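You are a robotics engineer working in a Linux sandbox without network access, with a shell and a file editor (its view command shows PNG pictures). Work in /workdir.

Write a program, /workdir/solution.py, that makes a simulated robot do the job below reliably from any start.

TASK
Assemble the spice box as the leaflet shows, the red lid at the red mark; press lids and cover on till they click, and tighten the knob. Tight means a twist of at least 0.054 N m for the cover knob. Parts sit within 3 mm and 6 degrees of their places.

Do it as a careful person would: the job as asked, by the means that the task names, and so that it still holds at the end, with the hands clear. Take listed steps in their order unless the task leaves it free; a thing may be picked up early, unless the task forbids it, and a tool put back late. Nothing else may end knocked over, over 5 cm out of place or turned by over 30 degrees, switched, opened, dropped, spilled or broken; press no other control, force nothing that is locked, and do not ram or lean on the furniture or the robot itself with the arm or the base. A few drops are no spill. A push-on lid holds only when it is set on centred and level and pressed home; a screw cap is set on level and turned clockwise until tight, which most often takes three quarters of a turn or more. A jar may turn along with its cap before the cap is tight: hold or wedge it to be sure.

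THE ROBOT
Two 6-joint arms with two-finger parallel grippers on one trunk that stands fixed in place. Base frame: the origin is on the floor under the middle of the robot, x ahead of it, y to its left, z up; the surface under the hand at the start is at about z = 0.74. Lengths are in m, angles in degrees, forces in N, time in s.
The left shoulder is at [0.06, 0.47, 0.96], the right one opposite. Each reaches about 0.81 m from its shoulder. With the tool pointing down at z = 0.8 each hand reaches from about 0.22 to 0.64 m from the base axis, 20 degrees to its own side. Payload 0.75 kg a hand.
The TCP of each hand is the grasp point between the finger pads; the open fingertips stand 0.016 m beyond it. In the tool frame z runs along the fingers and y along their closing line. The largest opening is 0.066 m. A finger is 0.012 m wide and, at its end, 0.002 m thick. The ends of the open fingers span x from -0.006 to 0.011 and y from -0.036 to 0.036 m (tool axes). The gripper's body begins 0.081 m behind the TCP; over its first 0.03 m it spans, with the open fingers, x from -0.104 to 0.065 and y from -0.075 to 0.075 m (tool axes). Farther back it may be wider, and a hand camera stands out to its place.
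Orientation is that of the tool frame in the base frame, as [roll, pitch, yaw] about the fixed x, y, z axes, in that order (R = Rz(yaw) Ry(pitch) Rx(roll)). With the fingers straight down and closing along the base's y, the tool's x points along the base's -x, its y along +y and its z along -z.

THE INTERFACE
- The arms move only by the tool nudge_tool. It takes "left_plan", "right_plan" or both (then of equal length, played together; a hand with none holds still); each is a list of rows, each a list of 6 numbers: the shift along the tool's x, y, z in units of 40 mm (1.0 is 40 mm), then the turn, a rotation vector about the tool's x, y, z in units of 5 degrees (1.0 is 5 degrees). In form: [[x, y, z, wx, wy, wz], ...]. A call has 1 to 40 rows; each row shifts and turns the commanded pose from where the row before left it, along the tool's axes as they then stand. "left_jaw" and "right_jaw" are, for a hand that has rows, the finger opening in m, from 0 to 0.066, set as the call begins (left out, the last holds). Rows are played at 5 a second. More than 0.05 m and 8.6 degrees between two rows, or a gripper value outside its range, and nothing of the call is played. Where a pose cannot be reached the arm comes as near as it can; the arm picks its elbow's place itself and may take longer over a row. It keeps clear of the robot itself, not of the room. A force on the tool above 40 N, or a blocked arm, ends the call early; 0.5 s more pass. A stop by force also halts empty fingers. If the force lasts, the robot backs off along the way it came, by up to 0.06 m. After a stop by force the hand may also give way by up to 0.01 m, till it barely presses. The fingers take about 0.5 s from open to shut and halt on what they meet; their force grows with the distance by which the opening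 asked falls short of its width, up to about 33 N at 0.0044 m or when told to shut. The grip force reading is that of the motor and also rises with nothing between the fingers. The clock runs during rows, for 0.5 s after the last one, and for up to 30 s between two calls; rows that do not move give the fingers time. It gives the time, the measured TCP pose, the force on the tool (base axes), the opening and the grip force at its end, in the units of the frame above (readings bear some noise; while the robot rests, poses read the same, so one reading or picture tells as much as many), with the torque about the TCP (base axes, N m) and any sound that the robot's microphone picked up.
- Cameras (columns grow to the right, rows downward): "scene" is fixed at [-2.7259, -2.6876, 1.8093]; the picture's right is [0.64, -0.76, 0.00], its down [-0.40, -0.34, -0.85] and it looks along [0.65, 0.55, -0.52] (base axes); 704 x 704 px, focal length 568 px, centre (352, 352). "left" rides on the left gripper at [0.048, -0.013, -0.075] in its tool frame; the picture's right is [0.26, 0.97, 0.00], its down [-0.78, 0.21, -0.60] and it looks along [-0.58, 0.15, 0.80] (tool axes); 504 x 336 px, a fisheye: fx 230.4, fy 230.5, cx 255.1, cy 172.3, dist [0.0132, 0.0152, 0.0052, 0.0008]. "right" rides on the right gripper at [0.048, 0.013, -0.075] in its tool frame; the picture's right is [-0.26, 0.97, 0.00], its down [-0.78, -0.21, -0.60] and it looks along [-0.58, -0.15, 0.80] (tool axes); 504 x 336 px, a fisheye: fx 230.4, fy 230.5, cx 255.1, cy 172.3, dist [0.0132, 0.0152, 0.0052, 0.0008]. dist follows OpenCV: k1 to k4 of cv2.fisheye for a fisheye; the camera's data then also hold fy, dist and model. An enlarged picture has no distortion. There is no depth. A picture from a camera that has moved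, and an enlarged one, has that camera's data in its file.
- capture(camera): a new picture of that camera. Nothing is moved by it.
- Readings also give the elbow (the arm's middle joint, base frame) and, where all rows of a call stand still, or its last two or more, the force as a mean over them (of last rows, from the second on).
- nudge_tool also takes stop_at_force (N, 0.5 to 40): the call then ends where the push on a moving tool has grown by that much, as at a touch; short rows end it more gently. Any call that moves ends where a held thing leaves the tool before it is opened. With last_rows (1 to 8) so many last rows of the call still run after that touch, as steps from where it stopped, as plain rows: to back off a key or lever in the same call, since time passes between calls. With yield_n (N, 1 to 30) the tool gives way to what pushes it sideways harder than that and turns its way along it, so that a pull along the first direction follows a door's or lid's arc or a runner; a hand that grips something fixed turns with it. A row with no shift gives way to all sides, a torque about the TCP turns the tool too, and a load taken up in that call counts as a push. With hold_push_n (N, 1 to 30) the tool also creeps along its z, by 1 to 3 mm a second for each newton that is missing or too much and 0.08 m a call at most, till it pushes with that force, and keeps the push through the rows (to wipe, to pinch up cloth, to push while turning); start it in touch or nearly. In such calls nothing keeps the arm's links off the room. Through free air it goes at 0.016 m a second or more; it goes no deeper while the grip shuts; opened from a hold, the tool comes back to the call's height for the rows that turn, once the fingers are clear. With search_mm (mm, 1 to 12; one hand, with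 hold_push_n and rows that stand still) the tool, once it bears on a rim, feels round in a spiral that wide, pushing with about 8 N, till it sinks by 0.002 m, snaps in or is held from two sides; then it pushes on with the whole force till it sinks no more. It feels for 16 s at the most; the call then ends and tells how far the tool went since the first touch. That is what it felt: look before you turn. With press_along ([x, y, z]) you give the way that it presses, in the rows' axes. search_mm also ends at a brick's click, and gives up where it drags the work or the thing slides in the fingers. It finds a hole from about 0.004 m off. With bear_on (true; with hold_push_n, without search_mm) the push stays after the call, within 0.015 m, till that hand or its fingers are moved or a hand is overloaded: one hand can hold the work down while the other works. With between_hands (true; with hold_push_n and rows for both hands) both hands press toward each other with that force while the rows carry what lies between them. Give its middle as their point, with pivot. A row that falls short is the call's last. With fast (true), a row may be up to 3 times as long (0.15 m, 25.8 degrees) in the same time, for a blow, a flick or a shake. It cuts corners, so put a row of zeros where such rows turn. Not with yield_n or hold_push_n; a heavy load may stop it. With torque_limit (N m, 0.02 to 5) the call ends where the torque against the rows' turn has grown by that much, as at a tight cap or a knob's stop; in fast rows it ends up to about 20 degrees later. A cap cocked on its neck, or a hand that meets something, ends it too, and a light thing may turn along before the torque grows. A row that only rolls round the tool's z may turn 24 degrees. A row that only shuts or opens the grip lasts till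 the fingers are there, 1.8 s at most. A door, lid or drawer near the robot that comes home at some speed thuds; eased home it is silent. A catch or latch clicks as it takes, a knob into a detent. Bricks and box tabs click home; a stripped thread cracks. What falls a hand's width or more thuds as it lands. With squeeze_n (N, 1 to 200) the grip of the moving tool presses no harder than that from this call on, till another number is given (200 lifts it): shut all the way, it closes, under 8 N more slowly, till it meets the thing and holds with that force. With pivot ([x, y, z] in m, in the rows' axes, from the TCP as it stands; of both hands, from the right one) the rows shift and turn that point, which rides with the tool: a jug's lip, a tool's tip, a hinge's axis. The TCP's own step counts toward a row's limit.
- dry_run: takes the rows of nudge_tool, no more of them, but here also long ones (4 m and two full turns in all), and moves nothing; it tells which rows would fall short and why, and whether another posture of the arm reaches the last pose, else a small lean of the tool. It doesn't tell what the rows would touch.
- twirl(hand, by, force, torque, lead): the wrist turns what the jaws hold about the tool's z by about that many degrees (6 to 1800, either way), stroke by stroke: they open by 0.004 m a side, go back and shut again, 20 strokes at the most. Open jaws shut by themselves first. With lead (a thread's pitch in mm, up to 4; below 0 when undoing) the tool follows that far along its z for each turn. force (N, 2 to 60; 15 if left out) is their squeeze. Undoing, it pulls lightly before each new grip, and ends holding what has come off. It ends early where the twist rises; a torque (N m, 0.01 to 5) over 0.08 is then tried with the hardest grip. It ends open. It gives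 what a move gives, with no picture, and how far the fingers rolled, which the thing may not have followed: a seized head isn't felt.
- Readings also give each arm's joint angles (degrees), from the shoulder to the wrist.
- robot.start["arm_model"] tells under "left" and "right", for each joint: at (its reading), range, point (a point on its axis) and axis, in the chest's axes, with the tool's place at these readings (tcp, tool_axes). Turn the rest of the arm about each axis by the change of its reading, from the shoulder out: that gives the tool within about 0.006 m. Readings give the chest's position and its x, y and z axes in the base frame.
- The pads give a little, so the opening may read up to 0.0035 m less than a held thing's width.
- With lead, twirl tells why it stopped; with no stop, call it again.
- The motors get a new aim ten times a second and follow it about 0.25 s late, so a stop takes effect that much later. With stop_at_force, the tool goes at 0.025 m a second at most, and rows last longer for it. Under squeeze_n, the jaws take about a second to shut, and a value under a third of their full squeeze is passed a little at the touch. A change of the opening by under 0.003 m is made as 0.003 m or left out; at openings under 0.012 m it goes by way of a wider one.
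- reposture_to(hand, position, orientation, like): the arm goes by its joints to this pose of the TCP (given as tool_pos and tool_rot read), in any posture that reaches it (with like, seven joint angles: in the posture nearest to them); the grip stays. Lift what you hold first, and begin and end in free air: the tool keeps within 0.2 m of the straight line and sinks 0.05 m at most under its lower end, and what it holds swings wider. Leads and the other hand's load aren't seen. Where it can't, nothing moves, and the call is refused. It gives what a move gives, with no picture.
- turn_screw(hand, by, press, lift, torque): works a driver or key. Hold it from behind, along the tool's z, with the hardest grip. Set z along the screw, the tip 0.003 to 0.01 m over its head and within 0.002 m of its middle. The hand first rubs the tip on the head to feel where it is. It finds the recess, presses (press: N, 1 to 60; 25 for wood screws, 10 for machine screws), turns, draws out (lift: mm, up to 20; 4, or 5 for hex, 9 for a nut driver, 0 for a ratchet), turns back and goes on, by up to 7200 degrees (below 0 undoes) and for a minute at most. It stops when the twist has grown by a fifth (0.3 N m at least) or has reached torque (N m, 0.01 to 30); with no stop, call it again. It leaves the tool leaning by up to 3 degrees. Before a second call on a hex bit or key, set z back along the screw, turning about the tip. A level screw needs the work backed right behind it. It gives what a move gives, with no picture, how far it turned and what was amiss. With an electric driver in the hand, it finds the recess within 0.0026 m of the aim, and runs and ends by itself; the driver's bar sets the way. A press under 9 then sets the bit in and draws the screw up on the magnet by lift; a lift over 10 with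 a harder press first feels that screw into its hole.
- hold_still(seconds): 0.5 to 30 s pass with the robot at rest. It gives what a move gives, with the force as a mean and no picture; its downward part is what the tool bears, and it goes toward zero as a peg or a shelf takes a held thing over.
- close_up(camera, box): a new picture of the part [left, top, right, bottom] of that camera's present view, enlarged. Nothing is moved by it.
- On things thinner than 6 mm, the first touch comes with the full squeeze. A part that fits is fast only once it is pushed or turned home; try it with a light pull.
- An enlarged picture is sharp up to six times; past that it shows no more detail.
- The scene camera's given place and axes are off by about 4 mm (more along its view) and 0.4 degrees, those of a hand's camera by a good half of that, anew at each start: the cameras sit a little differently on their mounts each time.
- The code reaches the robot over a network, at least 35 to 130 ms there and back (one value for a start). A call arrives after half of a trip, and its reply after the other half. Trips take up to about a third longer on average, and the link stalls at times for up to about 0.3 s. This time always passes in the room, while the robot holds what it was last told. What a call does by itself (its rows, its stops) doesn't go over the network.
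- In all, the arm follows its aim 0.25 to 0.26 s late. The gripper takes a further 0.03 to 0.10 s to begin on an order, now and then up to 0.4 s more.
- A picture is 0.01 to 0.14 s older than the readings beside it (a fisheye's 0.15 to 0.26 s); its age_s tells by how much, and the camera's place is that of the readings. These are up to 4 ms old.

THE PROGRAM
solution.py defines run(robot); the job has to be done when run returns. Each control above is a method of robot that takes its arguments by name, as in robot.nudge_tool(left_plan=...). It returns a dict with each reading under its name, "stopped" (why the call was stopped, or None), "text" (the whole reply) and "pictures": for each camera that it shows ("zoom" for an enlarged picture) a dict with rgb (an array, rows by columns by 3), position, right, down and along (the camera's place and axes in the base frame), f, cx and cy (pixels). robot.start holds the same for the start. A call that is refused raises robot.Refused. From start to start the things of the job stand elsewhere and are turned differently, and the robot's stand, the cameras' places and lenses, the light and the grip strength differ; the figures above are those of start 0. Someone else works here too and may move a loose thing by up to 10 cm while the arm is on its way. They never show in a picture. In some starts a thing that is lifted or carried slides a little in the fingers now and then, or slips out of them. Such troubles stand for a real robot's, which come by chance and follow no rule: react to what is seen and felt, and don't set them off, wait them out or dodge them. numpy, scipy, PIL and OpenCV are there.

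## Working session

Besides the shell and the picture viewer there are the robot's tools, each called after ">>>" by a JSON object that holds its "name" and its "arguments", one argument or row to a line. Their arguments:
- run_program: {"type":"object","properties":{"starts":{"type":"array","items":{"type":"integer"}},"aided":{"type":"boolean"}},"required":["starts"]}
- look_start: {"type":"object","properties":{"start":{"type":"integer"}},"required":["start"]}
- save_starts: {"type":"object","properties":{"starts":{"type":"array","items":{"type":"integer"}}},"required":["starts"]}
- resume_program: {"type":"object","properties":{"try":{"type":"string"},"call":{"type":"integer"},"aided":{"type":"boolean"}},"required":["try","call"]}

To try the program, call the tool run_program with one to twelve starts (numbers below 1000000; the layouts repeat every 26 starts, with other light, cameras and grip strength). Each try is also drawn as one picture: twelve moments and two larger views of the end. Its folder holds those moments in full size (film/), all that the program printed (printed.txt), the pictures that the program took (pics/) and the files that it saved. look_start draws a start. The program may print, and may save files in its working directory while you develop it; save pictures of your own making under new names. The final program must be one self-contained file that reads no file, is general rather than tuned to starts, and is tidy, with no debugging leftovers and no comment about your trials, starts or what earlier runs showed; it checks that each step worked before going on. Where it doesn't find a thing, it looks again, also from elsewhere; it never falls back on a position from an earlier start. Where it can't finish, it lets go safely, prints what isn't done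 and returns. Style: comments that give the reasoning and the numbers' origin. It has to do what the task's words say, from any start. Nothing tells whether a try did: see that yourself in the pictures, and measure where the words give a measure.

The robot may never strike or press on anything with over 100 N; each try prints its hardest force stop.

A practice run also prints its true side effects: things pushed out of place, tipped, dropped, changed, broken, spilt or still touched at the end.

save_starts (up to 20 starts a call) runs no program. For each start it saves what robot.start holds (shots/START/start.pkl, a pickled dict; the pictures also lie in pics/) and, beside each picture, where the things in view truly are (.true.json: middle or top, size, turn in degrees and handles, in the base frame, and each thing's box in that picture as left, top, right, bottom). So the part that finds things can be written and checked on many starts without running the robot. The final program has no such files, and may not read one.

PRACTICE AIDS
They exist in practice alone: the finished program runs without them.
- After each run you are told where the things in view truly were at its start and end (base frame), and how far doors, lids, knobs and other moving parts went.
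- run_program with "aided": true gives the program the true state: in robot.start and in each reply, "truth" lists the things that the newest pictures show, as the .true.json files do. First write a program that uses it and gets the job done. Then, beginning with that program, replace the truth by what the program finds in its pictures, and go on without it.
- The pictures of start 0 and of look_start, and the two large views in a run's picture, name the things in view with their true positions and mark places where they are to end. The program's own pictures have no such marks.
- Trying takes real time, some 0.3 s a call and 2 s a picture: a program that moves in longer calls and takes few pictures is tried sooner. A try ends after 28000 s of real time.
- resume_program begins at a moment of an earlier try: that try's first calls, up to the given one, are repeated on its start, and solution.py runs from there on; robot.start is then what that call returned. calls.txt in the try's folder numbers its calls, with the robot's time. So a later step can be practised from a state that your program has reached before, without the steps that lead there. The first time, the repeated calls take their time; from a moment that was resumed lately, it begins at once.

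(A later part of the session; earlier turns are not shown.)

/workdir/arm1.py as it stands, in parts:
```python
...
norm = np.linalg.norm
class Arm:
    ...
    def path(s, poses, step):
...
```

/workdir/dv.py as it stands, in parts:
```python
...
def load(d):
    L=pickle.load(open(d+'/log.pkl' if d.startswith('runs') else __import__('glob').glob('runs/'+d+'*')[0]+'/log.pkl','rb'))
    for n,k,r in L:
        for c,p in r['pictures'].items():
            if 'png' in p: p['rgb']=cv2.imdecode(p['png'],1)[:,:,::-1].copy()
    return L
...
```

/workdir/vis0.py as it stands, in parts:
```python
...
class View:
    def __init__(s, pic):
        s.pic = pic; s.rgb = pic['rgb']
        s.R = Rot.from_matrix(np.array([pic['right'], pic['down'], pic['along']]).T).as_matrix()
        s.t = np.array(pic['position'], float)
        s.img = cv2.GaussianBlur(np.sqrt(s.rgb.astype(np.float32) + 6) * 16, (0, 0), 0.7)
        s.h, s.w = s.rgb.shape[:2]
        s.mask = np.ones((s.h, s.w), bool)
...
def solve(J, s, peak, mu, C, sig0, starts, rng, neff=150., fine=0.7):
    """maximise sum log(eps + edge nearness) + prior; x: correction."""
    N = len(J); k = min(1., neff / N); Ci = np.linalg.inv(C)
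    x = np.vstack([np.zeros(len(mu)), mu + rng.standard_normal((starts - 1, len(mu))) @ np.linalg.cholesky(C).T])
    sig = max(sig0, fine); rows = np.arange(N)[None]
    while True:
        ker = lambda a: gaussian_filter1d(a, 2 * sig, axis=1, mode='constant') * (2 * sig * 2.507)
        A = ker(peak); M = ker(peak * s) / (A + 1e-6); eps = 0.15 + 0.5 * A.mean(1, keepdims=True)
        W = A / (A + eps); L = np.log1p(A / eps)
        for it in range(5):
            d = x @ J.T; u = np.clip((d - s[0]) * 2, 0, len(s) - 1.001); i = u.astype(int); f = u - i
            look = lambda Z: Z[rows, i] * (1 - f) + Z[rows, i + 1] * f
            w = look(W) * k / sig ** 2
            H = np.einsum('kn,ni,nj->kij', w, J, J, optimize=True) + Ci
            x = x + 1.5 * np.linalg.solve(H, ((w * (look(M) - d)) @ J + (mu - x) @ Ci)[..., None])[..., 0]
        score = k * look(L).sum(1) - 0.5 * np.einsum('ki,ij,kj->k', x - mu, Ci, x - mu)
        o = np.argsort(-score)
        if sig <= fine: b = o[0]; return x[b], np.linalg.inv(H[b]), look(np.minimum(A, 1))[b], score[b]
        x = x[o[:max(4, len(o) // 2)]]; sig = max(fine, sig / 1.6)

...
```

```bash
mkdir -p /workdir/src && cd /workdir/src && cat > p1.py <<'EOF'
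"""Assemble the spice box: seven cups, seven lids, the cover and its knob.

Every part is a solid of revolution. It is found by its round edges in a hand camera's
picture and then measured by fitting its outline to an enlarged picture. The arms are
soft and their readings are some degrees off, so each arm is first calibrated on the tin,
and a part is only let down once one picture shows both it and its seat in line.

Lengths are in m (in mm inside mm(...)), angles in degrees unless they come from a joint vector.
"""
import copy

import cv2
import numpy as np
from numpy.linalg import norm
from scipy.ndimage import gaussian_filter1d, maximum_filter, shift as shifted
from scipy.optimize import least_squares
from scipy.spatial import Delaunay
from scipy.spatial.transform import Rotation

UP, ZERO, EYE = np.array([0., 0., 1.]), np.zeros(3), np.eye(3)
DOWN = np.diag([-1., 1., -1.])            # the tool with its fingers straight down
TABLE = 0.74                              # height of the table top, as given
AREA = np.array([[0.18, -0.50], [0.80, 0.52]])   # x, y corners of what the arms can work on


class Trouble(Exception):
    """A step did not work out; the text says what was seen or felt."""


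def mm(*values):
    return np.array(values, float) / 1000


def unit(v):
    return v / (norm(v, axis=-1, keepdims=True) + 1e-12)


def turned(v):
    """Rotation matrices of rotation vectors."""
    v = np.array(v, float)
    return Rotation.from_rotvec(v.reshape(-1, 3)).as_matrix().reshape(v.shape + (3,))


def turn_of(R):
    """Rotation vectors of rotation matrices."""
    return Rotation.from_matrix(R).as_rotvec()


def yawed(degrees):
    return turned(np.multiply.outer(np.radians(degrees), UP))


def bearing(v):
    return np.degrees(np.arctan2(v[1], v[0]))


def swing(a, b):
    """The shortest rotation from direction a to direction b."""
    n = np.cross(a, b)
    return turned(unit(n) * np.arctan2(norm(n), a @ b))


def apart(a, b):
    """Distance in plan."""
    return norm((a - b)[..., :2], axis=-1)


def circle(radius, z, n=24):
    a = np.arange(n) * 2 * np.pi / n
    return np.c_[radius * np.cos(a), radius * np.sin(a), np.full(n, z)]


# ------------------------------------------------------------------ the parts

class Kind:
    """A sort of part. Its sizes were measured in enlarged pictures from several sides.

    profiles: (radius, height) outlines about the axis, from the foot up
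    rings:    (radius, height) of the edges that show best from afar
    blocks:   (radius, top) cylinders that a hand has to keep clear of
    grip:     height of the fingertips over the foot; width: of the part between them
    opening, release: finger openings to take it and to let go between its neighbours
    """

    def __init__(self, name, profiles, rings, blocks, grip, width, opening, release):
        self.name, self.profiles, self.rings, self.blocks = name, profiles, rings, blocks
        self.grip, self.width, self.opening, self.release = mm(grip, width, opening, release)
        self.radius, self.height = blocks.max(0)


CUP = Kind('cup', [mm((0, 0), (22.8, 0), (24.3, 1.5), (24.3, 44.2), (23.5, 45), (22.3, 45), (22.3, 4), (0, 4))],
           mm((23.3, 45)), mm((24.3, 45)), 33, 48.6, 66, 55)
LID = Kind('lid', [mm((0, 0), (19.3, 0), (21.3, 2), (21.3, 6), (25, 6), (25, 8), (24, 9), (7.5, 9), (7.5, 20.5),
                      (6, 22), (0, 22))],
           mm((24.7, 7)), mm((25, 9), (7.5, 22)), 12, 15, 40, 30)
# Of the clear cover only the boss with its stud and the band round the foot show edges.
COVER = Kind('cover', [mm((13.2, 52.3), (13.2, 63.7), (12.15, 64.8), (2.9, 64.8), (2.9, 74), (2, 75), (0, 75)),
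                       mm((105.6, 0), (105.6, 10.5))],
             mm((13, 64), (105.6, 1), (105.6, 10)), mm((105.6, 52), (13.2, 75)), 55, 26.4, 50, 45)
KNOB = Kind('knob', [mm((0, 0), (9, 0), (9, 12), (15, 15), (15, 24), (13, 26), (0, 26))],
            mm((15, 21)), mm((15, 26)), 15, 30, 50, 45)
TIN = Kind('tin', [mm((0, 0), (101.5, 0), (105.5, 10), (105.5, 20.8), (101.8, 21.8), (101.8, 32), (99.6, 32),
                      (99.6, 3), (0, 3))],
           mm((100.7, 32)), mm((105.5, 32)), 0, 0, 0, 0)
SEAT_RING = mm((27.6, 3), (27.6, 14.5), (26.6, 15), (25.1, 13), (25.1, 3))
# In the tin's frame x points at the red mark: the centre seat, then the six outer ones anticlockwise.
SEATS = np.vstack([ZERO, circle(0.064, 0, 6)])
# The leaflet's order of the lids, and the seat that it shows for each.
LID_SEATS = {'white': 5, 'black': 4, 'green': 3, 'orange': 0, 'blue': 6, 'yellow': 2, 'red': 1}
# Colours as (rgb + 20) / (the table's rgb + 20), which takes out brightness and colour cast.
COLOURS = {'red': (1.16, .46, .51), 'yellow': (1.32, 1.20, .45), 'green': (.43, .94, .66), 'black': (.40, .44, .55),
           'blue': (.42, .70, 1.49), 'orange': (1.37, .87, .50), 'white': (1.35, 1.47, 1.76)}


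class Part:
    """A part with its foot's centre at X and its axes R; the tin also carries what was put in it."""

    def __init__(self, kind, X, R=EYE, colour=None):
        self.kind, self.X, self.R, self.colour, self.score = kind, X, R, colour, 0.
        self.solids = [(profile, ZERO) for profile in kind.profiles]
        self.contents = []
        if kind is TIN:
            self.solids += [(SEAT_RING, seat) for seat in SEATS]

    def at(self, X, R=None):
        other = copy.copy(self)
        other.X, other.R = X, self.R if R is None else R
        return other

    def point(self, local):
        return self.X + local @ self.R.T

    def take_in(self, kind, place):
        self.solids = self.solids + [(profile, place) for profile in kind.profiles]
        self.contents = self.contents + [(kind, place)]

    def blocks(self):
        """Rows of x, y, top, radius."""
        return np.array([[*self.point(place + top * UP), radius]
                         for kind, place in [(self.kind, ZERO)] + self.contents for radius, top in kind.blocks])


# ------------------------------------------------------------------ the hand's shape (tool frame)

# One finger from its inner face outward, measured in the other hand's pictures.
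FINGER = mm((-1.4, 0, 16.4), (8.2, 0, 16.4), (-1.4, 2.5, 16.4), (8.2, 2.5, 16.4), (-5, 8, 5), (11, 8, 5),
            (-23, 4, -45), (-23, 22, -45), (33, 4, -42), (33, 25, -42), (35, 4, -58), (35, 27, -58),
            (-28, 4, -72), (-28, 30, -72), (24, 4, -72), (24, 30, -72))
TIP_EDGES = mm(((10.6, 7.9, 5), (8.2, 2.4, 16.5)), ((8.2, 0, 16.5), (-1.4, 0, 16.3)), ((-1.4, 0, 16.3), (-11, 2.7, -10)))
PAD = mm(3.4, 0, 11.5)                    # the spot of the pads that is laid on a part's axis
# Opposite corners of the gripper's body and of the two cameras that stand out from it.
HAND_BOXES = mm(((-35, -75, -150), (35, 75, -81)), ((-104, -30, -125), (-20, 30, -81)), ((30, -30, -105), (65, 30, -70)))


def finger_points(width):
    """Points all over each of the two fingers."""
    i, j = np.triu_indices(len(FINGER), 1)
    share = np.linspace(0, 1, 6)[:, None, None]
    P = (FINGER[i] * share + FINGER[j] * (1 - share)).reshape(-1, 3) + [0, width / 2, 0]
    return P * [1, -1, 1], P


def hand_points(width):
    boxes = [np.stack(np.meshgrid(*np.linspace(low, high, 5).T), -1).reshape(-1, 3) for low, high in HAND_BOXES]
    P = np.vstack([*finger_points(width), *boxes])
    return P[np.unique(np.round(P / 0.004), axis=0, return_index=True)[1]]


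# ------------------------------------------------------------------ pictures

class View:
    """A picture with its camera's axes R and place t."""

    def __init__(self, picture):
        self.picture, self.rgb, self.f = picture, picture['rgb'], picture['f']
        self.R = Rotation.from_matrix(np.array([picture[k] for k in ('right', 'down', 'along')]).T).as_matrix()
        self.t = np.array(picture['position'], float)
        # The square root evens out the grain between dark and bright places.
        self.even = cv2.GaussianBlur(np.sqrt(self.rgb.astype(np.float32) + 6) * 16, (0, 0), 0.7)
        self.size = np.array(self.rgb.shape[1::-1])
        self.mask = np.ones(self.rgb.shape[:2], bool)

    def pixel(self, P):
        pic, X = self.picture, (P - self.t) @ self.R
        if 'dist' in pic:
            r = np.hypot(X[..., 0], X[..., 1]) + 1e-12
            angle = np.arctan2(r, X[..., 2])
            scale = angle * np.polyval([*pic['dist'][::-1], 1], angle * angle) / r
        else:
            scale = 1 / np.maximum(X[..., 2], 1e-4)
        return X[..., :2] * scale[..., None] * [self.f, pic.get('fy', self.f)] + [pic['cx'] - .5, pic['cy'] - .5]

    def sees(self, uv, margin=2):
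        i = np.round(uv).astype(int)
        inside = np.clip(i, margin, self.size - 1 - margin)
        return (i == inside).all(-1) & self.mask[inside[..., 1], inside[..., 0]]

    def sample(self, uv, image):
        return cv2.remap(image, uv.astype(np.float32), None, cv2.INTER_LINEAR, borderMode=cv2.BORDER_REPLICATE)

    def colour(self, P):
        """Median colour at those of the points that are in sight."""
        uv = self.pixel(P)
        uv = uv[self.sees(uv)]
        return np.median(self.sample(uv[None], self.rgb)[0], 0) if len(uv) else np.full(3, np.nan)

    def across(self, P, T):
        """Pixels of edge points P with tangents T, the edges' directions and their normals in the picture."""
        uv = self.pixel(P)
        along = unit(self.pixel(P + 1e-4 * T) - uv)
        return uv, along, along[:, ::-1] * [-1, 1]

    def slope(self, P, normal):
        """Pixels along the normals for each metre that the points shift."""
        return np.stack([((self.pixel(P + 1e-5 * e) - self.pixel(P)) * normal).sum(1) / 1e-5 for e in EYE], 1)

    def mask_fingers(self, p, R, width):
        """Blank out the dark pixels where the fingers of a tool at p, R have to be."""
        def disc(radius):
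            return cv2.getStructuringElement(cv2.MORPH_ELLIPSE, (2 * int(radius) + 1,) * 2)
        hull = np.zeros(self.mask.shape, np.uint8)
        for P in finger_points(width):
            P = p + P @ R.T
            uv = self.pixel(P[(P - self.t) @ self.R[:, 2] > 0.008])
            cv2.fillConvexPoly(hull, cv2.convexHull(np.round(uv).astype(np.int32)), 1)
        hull = cv2.dilate(hull, disc(1 + self.f * 0.002 / 0.09))      # 2 mm to spare at the tips' distance
        smooth = cv2.GaussianBlur(self.rgb, (0, 0), 1)
        dark = (smooth.max(-1) < 85) & (np.ptp(smooth, axis=-1) < 25) & (hull > 0)
        self.mask = cv2.dilate(cv2.morphologyEx(dark.astype(np.uint8), cv2.MORPH_CLOSE, disc(3)), disc(3)) == 0
        if 'dist' in self.picture:                                    # the fisheye's corners are blank
            v, u = np.indices(self.mask.shape)
            self.mask &= np.hypot(u - self.picture['cx'], v - self.picture['cy']) < 1.08 * self.f


class Plan:
    """A wide picture laid flat on the table, where level circles are circles again."""

    HALF = 360                            # cells from the spot under the camera to the border

    def __init__(self, view):
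        self.view, self.height = view, view.t[2] - TABLE
        self.cell = self.height / 220     # about one pixel, straight below the camera
        steps = np.arange(-self.HALF, self.HALF + 1) * self.cell
        self.grid = view.t + np.stack(np.meshgrid(steps, steps, -self.height, indexing='ij'), -1)[:, :, 0]
        uv = view.pixel(self.grid)
        self.valid = np.float32(view.sees(uv) & (apart(self.grid, view.t) < steps[-1]))
        self.inside = ((self.grid[..., :2] > AREA[0]) & (self.grid[..., :2] < AREA[1])).all(-1)
        # Edge directions as complex numbers of twice their angle, so that light-to-dark and
        # dark-to-light count alike; all edges well above the grain (4 levels) weigh the same.
        def direction(image):
            return ((cv2.Sobel(image, -1, 0, 1) / 8 + 1j * cv2.Sobel(image, -1, 1, 0) / 8) ** 2).mean(-1)
        power = np.float32(abs(direction(view.even)))
        flat = direction(cv2.GaussianBlur(view.sample(uv, view.even), (0, 0), 0.7))
        self.edges = flat / (abs(flat) + 1e-6) * view.sample(uv, power / (power + 4 ** 2)) * self.valid

    def ring(self, radius, z):
        """For each cell, how much of a level circle at height z above it is there as an edge (0 to 1)."""
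        grow = self.height / (self.height - z)
        cells = radius * grow / self.cell
        steps = np.arange(-int(cells + 4), int(cells + 4) + 1)
        offset = steps[:, None] + 1j * steps
        band = np.exp(-0.5 * ((abs(offset) - cells) / 0.9) ** 2)
        band /= band.sum()
        kernel = band * (offset / (abs(offset) + 1e-9)) ** 2

        def correlate(image, weights):
            return cv2.filter2D(np.float32(image), -1, np.float32(weights), borderType=cv2.BORDER_CONSTANT)
        score = correlate(self.edges.real, kernel.real) + correlate(self.edges.imag, kernel.imag)
        score /= np.maximum(correlate(self.valid, band), 0.75)        # a quarter may be out of sight
        back = np.array([[grow, 0, self.HALF * (1 - grow)], [0, grow, self.HALF * (1 - grow)]])
        return cv2.warpAffine(score, back, score.shape, flags=cv2.INTER_LINEAR | cv2.WARP_INVERSE_MAP)

    def peaks(self, score, least):
        """Cells of the best places, best first; beyond 50 degrees from the vertical they are not trusted."""
        best = (score == maximum_filter(score, int(0.04 / self.cell))) & (score > least) & self.inside
        best &= apart(self.grid, self.view.t) < 1.2 * self.height
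        return sorted(zip(*np.nonzero(best)), key=lambda cell: -score[cell])

    def places(self, kind, least):
        score = np.mean([self.ring(*ring) for ring in kind.rings], 0)
        return [self.grid[cell] for cell in self.peaks(score, least)]

    def tin(self):
        """The likeliest place and turn (but for sixths) of seven seats, empty or not, inside the tin's rim."""
        slack = int(0.006 / self.cell) | 1          # for the distortion by a camera that is some degrees off
        seat = np.max([self.ring(*ring) for ring in mm((26.5, 15), (23.3, 49), (24.7, 50))], 0)
        seat, rim = maximum_filter(seat, slack), maximum_filter(self.ring(*TIN.rings[0]), slack)
        turns = np.arange(0, 60, 5)
        scores = np.array([3 * rim + sum(shifted(seat, -offset[:2] / self.cell, order=0) for offset in SEATS @ R.T)
                           for R in yawed(turns)]) / 10
        return [Part(TIN, self.grid[cell], yawed(turns[scores[(slice(None), *cell)].argmax()]))
                for cell in self.peaks(scores.max(0), 0.2)[:2]]

    def table_colour(self):
        near = self.inside & (self.valid > 0) & (apart(self.grid, AREA.mean(0) @ EYE[:2]) < 0.35)
        return self.view.colour(self.grid[::8, ::8][near[::8, ::8]])


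# ------------------------------------------------------------------ fitting outlines

def outline(profile, eye, step):
    """Points and tangents on a solid's circles and on the two sides of its upright walls as seen from eye."""
    P, T = [], []
    for k, (radius, z) in enumerate(profile):
        if radius > 0:
            points = circle(radius, z, max(12, int(2 * np.pi * radius / step))) @ yawed(2. * k)
            P.append(points)
            T.append(unit(np.cross(UP, points)))
    for (radius, low), (upper, high) in zip(profile[:-1], profile[1:]):
        if abs(radius - upper) < 3e-4 and high - low > 0.004 and norm(eye[:2]) > 1.05 * radius:
            n = max(2, int((high - low) / step))
            heights = low + (np.arange(n) + 0.5) / n * (high - low)
            for side in (-1, 1):
                angle = bearing(eye) + side * np.degrees(np.arccos(radius / norm(eye[:2])))
                P.append(yawed(angle)[:, 0] * radius + np.outer(heights, UP))
                T.append(np.tile(UP, (n, 1)))
    return np.vstack(P), np.vstack(T)


def hidden(P, eye, profile):
    """Which points the solid hides from the eye: their sight lines cut one of its discs or cones."""
    D = unit(eye - P)
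    P = P + 0.0004 * D                    # so that no point is hidden by the face that it lies on
    a0, b0, c0 = (D[:, :2] ** 2).sum(1), (P * D)[:, :2].sum(1), (P[:, :2] ** 2).sum(1)
    result = c0 - np.minimum(b0, 0) ** 2 / (a0 + 1e-12) < profile[:, 0].max() ** 2
    a0, b0, c0, z, dz, far = (v[result] for v in (a0, b0, c0, P[:, 2], D[:, 2], norm(eye - P, axis=1)))
    cut = np.zeros(len(z), bool)
    for (r1, z1), (r2, z2) in zip(profile[:-1], profile[1:]):
        if z1 == z2:
            t = (z1 - z) / (dz + 1e-12)
            rr = a0 * t * t + 2 * b0 * t + c0
            cut |= (t > 0) & (t < far) & ((rr - r1 * r1) * (rr - r2 * r2) < 0)
        else:
            k = (r2 - r1) / (z2 - z1)
            e, f = r1 + k * (z - z1), k * dz
            a, b = a0 - f * f + 1e-12, b0 - e * f
            disc = b * b - a * (c0 - e * e)
            for side in (-1, 1):
                t = (side * np.sqrt(np.maximum(disc, 0)) - b) / a
                cut |= (disc > 1e-8) & (t > 0) & (t < far) & ((z + t * dz - z1) * (z + t * dz - z2) < 0)
    result[result] = cut
    return result


def visible_edges(view, part, others):
    """Edge points of the part, five pixels apart, that nothing known hides."""
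    eye = (view.t - part.X) @ part.R
    P, T = [], []
    for profile, place in part.solids:
        points, tangents = outline(profile, eye - place, 5 * norm(eye - place) / view.f)
        P.append(part.point(points + place))
        T.append(tangents @ part.R.T)
    P, T = np.vstack(P), np.vstack(T)
    keep = view.sees(view.pixel(P))
    for body in (part, *others):
        for profile, place in body.solids:
            keep[keep] = ~hidden((P[keep] - body.X) @ body.R - place, (view.t - body.X) @ body.R - place, profile)
    return P[keep], T[keep]


def edge_profiles(view, uv, along, normal, reach):
    """Offsets (half pixels) along the normals, and for each point how clearly an edge lies at each."""
    offsets = np.arange(-int(2 * reach) - 2, int(2 * reach) + 3) * 0.5
    spots = uv[:, None] + offsets[:, None] * normal[:, None]
    values = np.mean([view.sample(spots + k * along[:, None], view.even) for k in (-1.5, 0, 1.5)], 0)
    contrast = np.sqrt(((values[:, 2:] - values[:, :-2]) ** 2).mean(-1))
    left, mid, right = contrast[:, :-2], contrast[:, 1:-1], contrast[:, 2:]
    i, j = np.nonzero((mid > left) & (mid >= right) & view.sees(spots[:, 2:-2], 0))
    left, mid, right = left[i, j], mid[i, j], right[i, j]
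    vertex = 0.5 * (left - right) / (left - 2 * mid + right - 1e-9)
    weight = mid ** 2 / (mid ** 2 + 3 ** 2)                           # the grain is about 3 levels
    edges = np.zeros_like(contrast)
    np.add.at(edges, (i, j + 1), weight * (1 - abs(vertex)))
    np.add.at(edges, (i, j + 1 + np.sign(vertex).astype(int)), weight * abs(vertex))
    return offsets[1:-1], edges


def best_step(J, offsets, edges, mean, prior, blur, starts):
    """The step of the pose that lays most points on edges, sought from several starts while the edges sharpen.

    J: pixels per step; mean, prior: what is believed of the step beforehand.
    Also returns the share of the points that then lie on an edge.
    """
    worth = min(1., 150 / len(J))         # neighbouring points tell the same, so count 150 at most
    firm, rows = np.linalg.inv(prior), np.arange(len(J))
    draws = np.random.default_rng(0).standard_normal((starts - 1, 6))
    x = np.vstack([np.zeros(6), mean + draws @ np.linalg.cholesky(prior).T])

    def lookup(table):
        u = np.clip((x @ J.T - offsets[0]) * 2, 0, len(offsets) - 1.001)
        i = u.astype(int)
        return table[rows, i] * (1 - u + i) + table[rows, i + 1] * (u - i)
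    while True:
        near, moment = (gaussian_filter1d(a, 2 * blur, axis=1, mode='constant') * 2 * blur * np.sqrt(2 * np.pi)
                        for a in (edges, edges * offsets))
        clutter = 0.15 + 0.5 * near.mean(1, keepdims=True)
        trust, target = near / (near + clutter) * worth / blur ** 2, moment / (near + 1e-6)
        for _ in range(5):
            w = lookup(trust)
            H = np.einsum('kn,ni,nj->kij', w, J, J, optimize=True) + firm
            pull = (w * (lookup(target) - x @ J.T)) @ J + (mean - x) @ firm
            x = x + 1.5 * np.linalg.solve(H, pull[..., None])[..., 0]
        merit = worth * lookup(np.log1p(near / clutter)).sum(1) - 0.5 * ((x - mean) @ firm * (x - mean)).sum(1)
        x = x[np.argsort(-merit)[:max(4, len(x) // 2)]]
        if blur <= 0.7:
            return x[0], lookup(np.minimum(near, 1))[0].mean()
        blur = max(0.7, blur / 1.6)


def fit(view, part, shift, lean, others=(), axes=EYE, starts=24):
    """The part moved onto its edges in the picture, with the share of its outline found as its score.

    shift (mm) and lean (degrees) say how far off it may be, along and about the given axes.
    """
    frame = np.kron(np.eye(2), axes)
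    spread = np.r_[np.broadcast_to(shift, 3) / 1000, np.radians(np.broadcast_to(lean, 3))]
    prior = frame @ np.diag(spread ** 2) @ frame.T
    pivot = 0.8 * part.kind.height * UP   # about where the best edges and the grip are
    found = part.at(part.X)
    for stage in range(3):
        P, T = visible_edges(view, found, others)
        if len(P) < 20:
            found.score = 0.
            break
        uv, along, normal = view.across(P, T)
        centre, J = found.point(pivot), view.slope(P, normal)
        J = np.c_[J, np.cross(P - centre, J)]
        mean = np.r_[part.point(pivot) - centre, turn_of(part.R @ found.R.T)]
        pixels = np.sqrt((J @ prior * J).sum(1).mean())
        reach, blur, tries = ((min(70, 4 + 3 * pixels), max(1.2, pixels / 3), starts), (8, 1.5, 1), (8, 0.7, 1))[stage]
        step, found.score = best_step(J, *edge_profiles(view, uv, along, normal, reach), mean, prior, blur, tries)
        found.R = turned(step[3:]) @ found.R
        found.X = centre + step[:3] - found.R @ pivot
    return found


def measure(view, part, shift, lean, others=(), axes=EYE):
    """As fit; the cover's boss goes first, as its long band is easily drawn to other edges."""
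    if part.kind is COVER:
        boss = part.at(part.X)
        boss.solids = part.solids[:1]
        boss = fit(view, boss, shift, lean, others, axes)
        part, shift = part.at(boss.X, boss.R), np.minimum(shift, 0.4)
    return fit(view, part, shift, lean, others, axes)

EOF
cat > ../t24.py <<'EOF'
import sys,pickle,time
sys.path.insert(0,'src')
import vis0
import p1
from p1 import *
C=pickle.load(open('cases.pkl','rb'))
np.set_printoptions(suppress=True,precision=1)
out=[]
for tag,v0,Rc,tc,T in C:
    tin=[o for (n,c),o in T.items() if n=='spice tin']
    if not tin: continue
    X=np.r_[tin[0]['centre'][:2],TABLE]
    v=View(v0.pic);v.mask=v0.mask
    vis=v.sees(v.pixel(X+circle(.1,.03))).mean();ob=apart(X,v.t)/(v.t[2]-TABLE)
    if vis<.5 or ob>1.1: continue
    t=time.time();P=Plan(v);c=P.tin();r=[]
    for k in c:
        f=fit(v,k,4,(3,3,3))
        Xs=tc+Rc@v.R.T@(f.X-v.t);Rs=Rc@v.R.T@f.R
        r.append('%.2f d%.0f lean%.1f yaw%.1f'%(f.score,apart(Xs,X)*1000,np.degrees(np.arccos(Rs[2,2])),(bearing(Rs[:,0])-tin[0]['yaw']+90+30)%60-30))
    print(tag,'v%.1f o%.1f E%.1f'%(vis,ob,np.degrees(norm(turn_of(Rc@v.R.T)))),r)
print(time.time()-t)
EOF
cd .. && python3 t24.py
```

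```text
3r16 v0.8 o0.4 E5.4 ['0.55 d0 lean1.8 yaw0.9', '0.25 d108 lean2.4 yaw8.5']
3r18 v0.7 o0.4 E6.1 ['0.57 d0 lean0.4 yaw0.6', '0.24 d104 lean3.4 yaw11.4']
3r20 v0.6 o0.3 E6.2 ['0.58 d0 lean0.8 yaw0.6', '0.21 d205 lean5.2 yaw-27.0']
3r22 v0.8 o0.5 E6.2 ['0.57 d0 lean0.1 yaw0.5', '0.32 d65 lean5.0 yaw1.5']
3r30 v0.9 o0.5 E5.9 ['0.56 d0 lean0.4 yaw0.7', '0.34 d66 lean2.8 yaw1.3']
3r34 v0.8 o0.7 E5.9 ['0.52 d1 lean1.7 yaw0.3', '0.28 d105 lean5.4 yaw12.9']
3l53 v0.7 o0.7 E3.3 ['0.51 d1 lean0.5 yaw-0.0', '0.21 d121 lean1.8 yaw25.8']
3l55 v0.9 o0.6 E3.5 ['0.49 d0 lean0.6 yaw0.3', '0.29 d63 lean0.7 yaw-0.2']
3l57 v0.7 o0.5 E3.9 ['0.50 d0 lean0.6 yaw0.2', '0.22 d113 lean4.0 yaw9.2']
3l59 v0.8 o0.6 E3.0 ['0.48 d0 lean0.4 yaw0.5', '0.48 d0 lean0.4 yaw0.5']
3l67 v0.8 o0.7 E3.6 ['0.48 d0 lean0.9 yaw0.7', '0.20 d49 lean0.7 yaw6.1']
3l69 v0.6 o0.5 E4.2 ['0.52 d0 lean0.4 yaw0.8', '0.28 d62 lean4.4 yaw4.2']
3l71 v1.0 o0.8 E3.4 ['0.50 d0 lean0.6 yaw0.4', '0.23 d107 lean1.3 yaw25.4']
6r16 v0.8 o0.2 E6.5 ['0.54 d0 lean2.2 yaw-0.3', '0.19 d207 lean1.5 yaw-16.4']
6r22 v0.6 o0.3 E7.5 ['0.48 d1 lean2.9 yaw-0.3', '0.26 d63 lean4.9 yaw1.7']
6r25 v0.7 o0.3 E6.8 ['0.47 d0 lean1.1 yaw0.2', '0.47 d0 lean1.2 yaw0.2']
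6r30 v0.6 o0.2 E6.9 ['0.52 d0 lean0.6 yaw0.1', '0.18 d115 lean5.9 yaw-6.9']
6r34 v0.9 o0.5 E6.9 ['0.53 d1 lean1.2 yaw0.3', '0.22 d195 lean4.2 yaw-20.8']
6l55 v0.8 o0.6 E2.6 ['0.55 d0 lean1.7 yaw-0.2', '0.55 d0 lean1.7 yaw-0.2']
6l59 v0.8 o0.8 E3.0 ['0.57 d0 lean1.1 yaw-0.1', '0.57 d0 lean1.1 yaw-0.1']
6l65 v0.8 o0.7 E2.4 ['0.57 d0 lean1.6 yaw-0.2', '0.57 d0 lean1.6 yaw-0.2']
6l67 v0.7 o0.8 E2.5 ['0.54 d1 lean1.3 yaw-0.4', '0.22 d117 lean1.7 yaw-27.4']
6l69 v0.5 o0.5 E3.1 ['0.62 d0 lean0.3 yaw-0.1', '0.20 d118 lean5.1 yaw23.1']
6l71 v1.0 o0.8 E3.2 ['0.55 d7 lean1.5 yaw-0.1', '0.24 d124 lean7.7 yaw-28.7']
0r v0.8 o0.5 E3.0 ['0.64 d1 lean1.0 yaw0.2', '0.34 d59 lean4.8 yaw-4.8']
1r v0.9 o0.3 E1.5 ['0.45 d3 lean1.4 yaw0.4', '0.45 d3 lean1.5 yaw0.4']
10l v0.5 o0.9 E2.0 ['0.61 d5 lean0.6 yaw0.6', '0.46 d15 lean1.9 yaw5.6']
11l v0.6 o0.9 E2.8 ['0.49 d12 lean0.8 yaw1.1', '0.20 d99 lean3.9 yaw-3.8']
11r v0.8 o0.4 E3.6 ['0.54 d2 lean0.6 yaw-0.1', '0.18 d221 lean2.3 yaw-24.7']
12r v0.8 o0.6 E3.5 ['0.60 d5 lean1.2 yaw0.3', '0.21 d80 lean2.3 yaw-7.6']
2l v0.6 o0.9 E3.0 ['0.57 d3 lean0.6 yaw-0.0', '0.44 d58 lean3.3 yaw-1.1']
2r v0.8 o0.5 E4.1 ['0.56 d4 lean2.5 yaw1.0', '0.20 d158 lean5.3 yaw30.0']
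26r v0.8 o0.4 E2.6 ['0.53 d2 lean0.6 yaw-0.0', '0.16 d148 lean3.5 yaw-19.3']
28r v0.8 o0.6 E4.1 ['0.53 d3 lean1.2 yaw0.9', '0.19 d153 lean5.7 yaw29.7']
29r v0.8 o0.5 E5.8 ['0.55 d1 lean1.5 yaw0.5', '0.14 d182 lean3.3 yaw19.1']
3l v0.5 o0.8 E3.3 ['0.52 d1 lean0.6 yaw0.7', '0.19 d72 lean3.2 yaw-0.5']
3r v0.8 o0.5 E5.9 ['0.57 d1 lean2.2 yaw1.5', '0.25 d49 lean6.8 yaw1.9']
30l v0.5 o0.9 E3.1 ['0.59 d3 lean2.2 yaw1.3', '0.34 d59 lean0.5 yaw0.1']
31l v0.7 o0.6 E5.1 ['0.66 d2 lean1.5 yaw-0.2', '0.21 d237 lean9.0 yaw5.0']
32l v0.6 o0.8 E3.0 ['0.56 d2 lean0.8 yaw0.4', '0.30 d103 lean0.8 yaw1.0']
32r v0.9 o0.3 E5.9 ['0.55 d3 lean0.6 yaw-0.8', '0.18 d136 lean5.7 yaw26.7']
33r v0.8 o0.4 E1.9 ['0.62 d2 lean0.7 yaw-0.1', '0.20 d314 lean5.2 yaw29.5']
34l v0.5 o0.8 E4.0 ['0.64 d7 lean1.9 yaw-0.5', '0.25 d97 lean4.4 yaw5.3']
35l v0.5 o0.8 E3.8 ['0.64 d3 lean0.8 yaw0.5', '0.25 d79 lean6.6 yaw4.7']
35r v0.8 o0.5 E2.1 ['0.48 d2 lean1.3 yaw-0.2', '0.18 d66 lean1.2 yaw25.4']
36l v0.6 o0.9 E2.2 ['0.58 d3 lean0.7 yaw0.4', '0.40 d61 lean1.4 yaw-0.0']
37l v0.5 o1.0 E2.2 ['0.65 d1 lean0.2 yaw0.3', '0.39 d28 lean8.2 yaw-1.1']
37r v0.8 o0.5 E4.0 ['0.48 d3 lean0.3 yaw-0.1', '0.18 d218 lean2.7 yaw-24.8']
38r v0.8 o0.5 E3.2 ['0.57 d2 lean1.3 yaw-0.3', '0.19 d83 lean2.4 yaw-3.8']
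4l v0.6 o0.9 E3.5 ['0.28 d29 lean5.6 yaw2.4', '0.61 d8 lean0.7 yaw0.8']
5l v0.7 o0.7 E5.0 ['0.49 d12 lean1.8 yaw0.7', '0.32 d59 lean1.3 yaw-3.7']
53r v0.9 o0.4 E1.5 ['0.65 d1 lean0.4 yaw0.3', '0.21 d175 lean3.2 yaw23.3']
54l v0.5 o0.7 E3.3 ['0.26 d279 lean1.5 yaw27.8', '0.63 d2 lean0.6 yaw-0.0']
54r v0.8 o0.5 E4.5 ['0.57 d4 lean2.5 yaw0.8', '0.20 d92 lean6.5 yaw21.0']
55r v0.9 o0.5 E5.7 ['0.63 d2 lean1.7 yaw1.6', '0.28 d93 lean8.7 yaw17.4']
56l v0.5 o0.8 E3.5 ['0.59 d7 lean1.8 yaw-0.8', '0.38 d16 lean6.4 yaw0.3']
56r v0.8 o0.5 E1.7 ['0.47 d5 lean1.7 yaw0.1', '0.14 d177 lean3.4 yaw-22.7']
57l v0.5 o0.8 E4.9 ['0.56 d16 lean2.3 yaw-0.3', '0.28 d99 lean6.4 yaw-5.9']
57r v0.8 o0.5 E5.3 ['0.59 d1 lean1.1 yaw-0.8', '0.20 d137 lean5.5 yaw21.2']
58l v0.7 o0.7 E3.3 ['0.57 d5 lean1.2 yaw0.0', '0.36 d59 lean1.9 yaw1.1']
58r v0.5 o0.2 E6.8 ['0.63 d1 lean0.4 yaw-0.3', '0.29 d327 lean4.0 yaw7.4']
59l v0.6 o0.8 E1.8 ['0.65 d1 lean0.7 yaw0.5', '0.22 d90 lean1.7 yaw2.9']
59r v0.8 o0.4 E1.5 ['0.58 d2 lean0.1 yaw0.0', '0.22 d154 lean3.7 yaw-25.6']
6l v0.6 o0.6 E3.7 ['0.61 d3 lean1.3 yaw0.2', '0.22 d191 lean5.1 yaw-16.5']
6r v0.9 o0.3 E6.2 ['0.53 d4 lean1.1 yaw-0.1', '0.19 d133 lean5.2 yaw-28.3']
60l v0.6 o0.7 E4.3 ['0.58 d1 lean1.4 yaw0.2', '0.36 d66 lean3.9 yaw-1.3']
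7r v0.9 o0.3 E1.9 ['0.46 d1 lean1.3 yaw-0.3', '0.25 d335 lean5.2 yaw-9.4']
8l v0.6 o0.8 E4.1 ['0.63 d4 lean1.7 yaw0.2', '0.41 d58 lean2.6 yaw-0.5']
9l v0.5 o0.7 E3.3 ['0.66 d3 lean1.4 yaw0.2', '0.39 d64 lean1.3 yaw-0.8']
9r v0.8 o0.5 E2.3 ['0.60 d1 lean1.2 yaw0.4', '0.24 d121 lean2.7 yaw26.4']
0.7910268306732178
```

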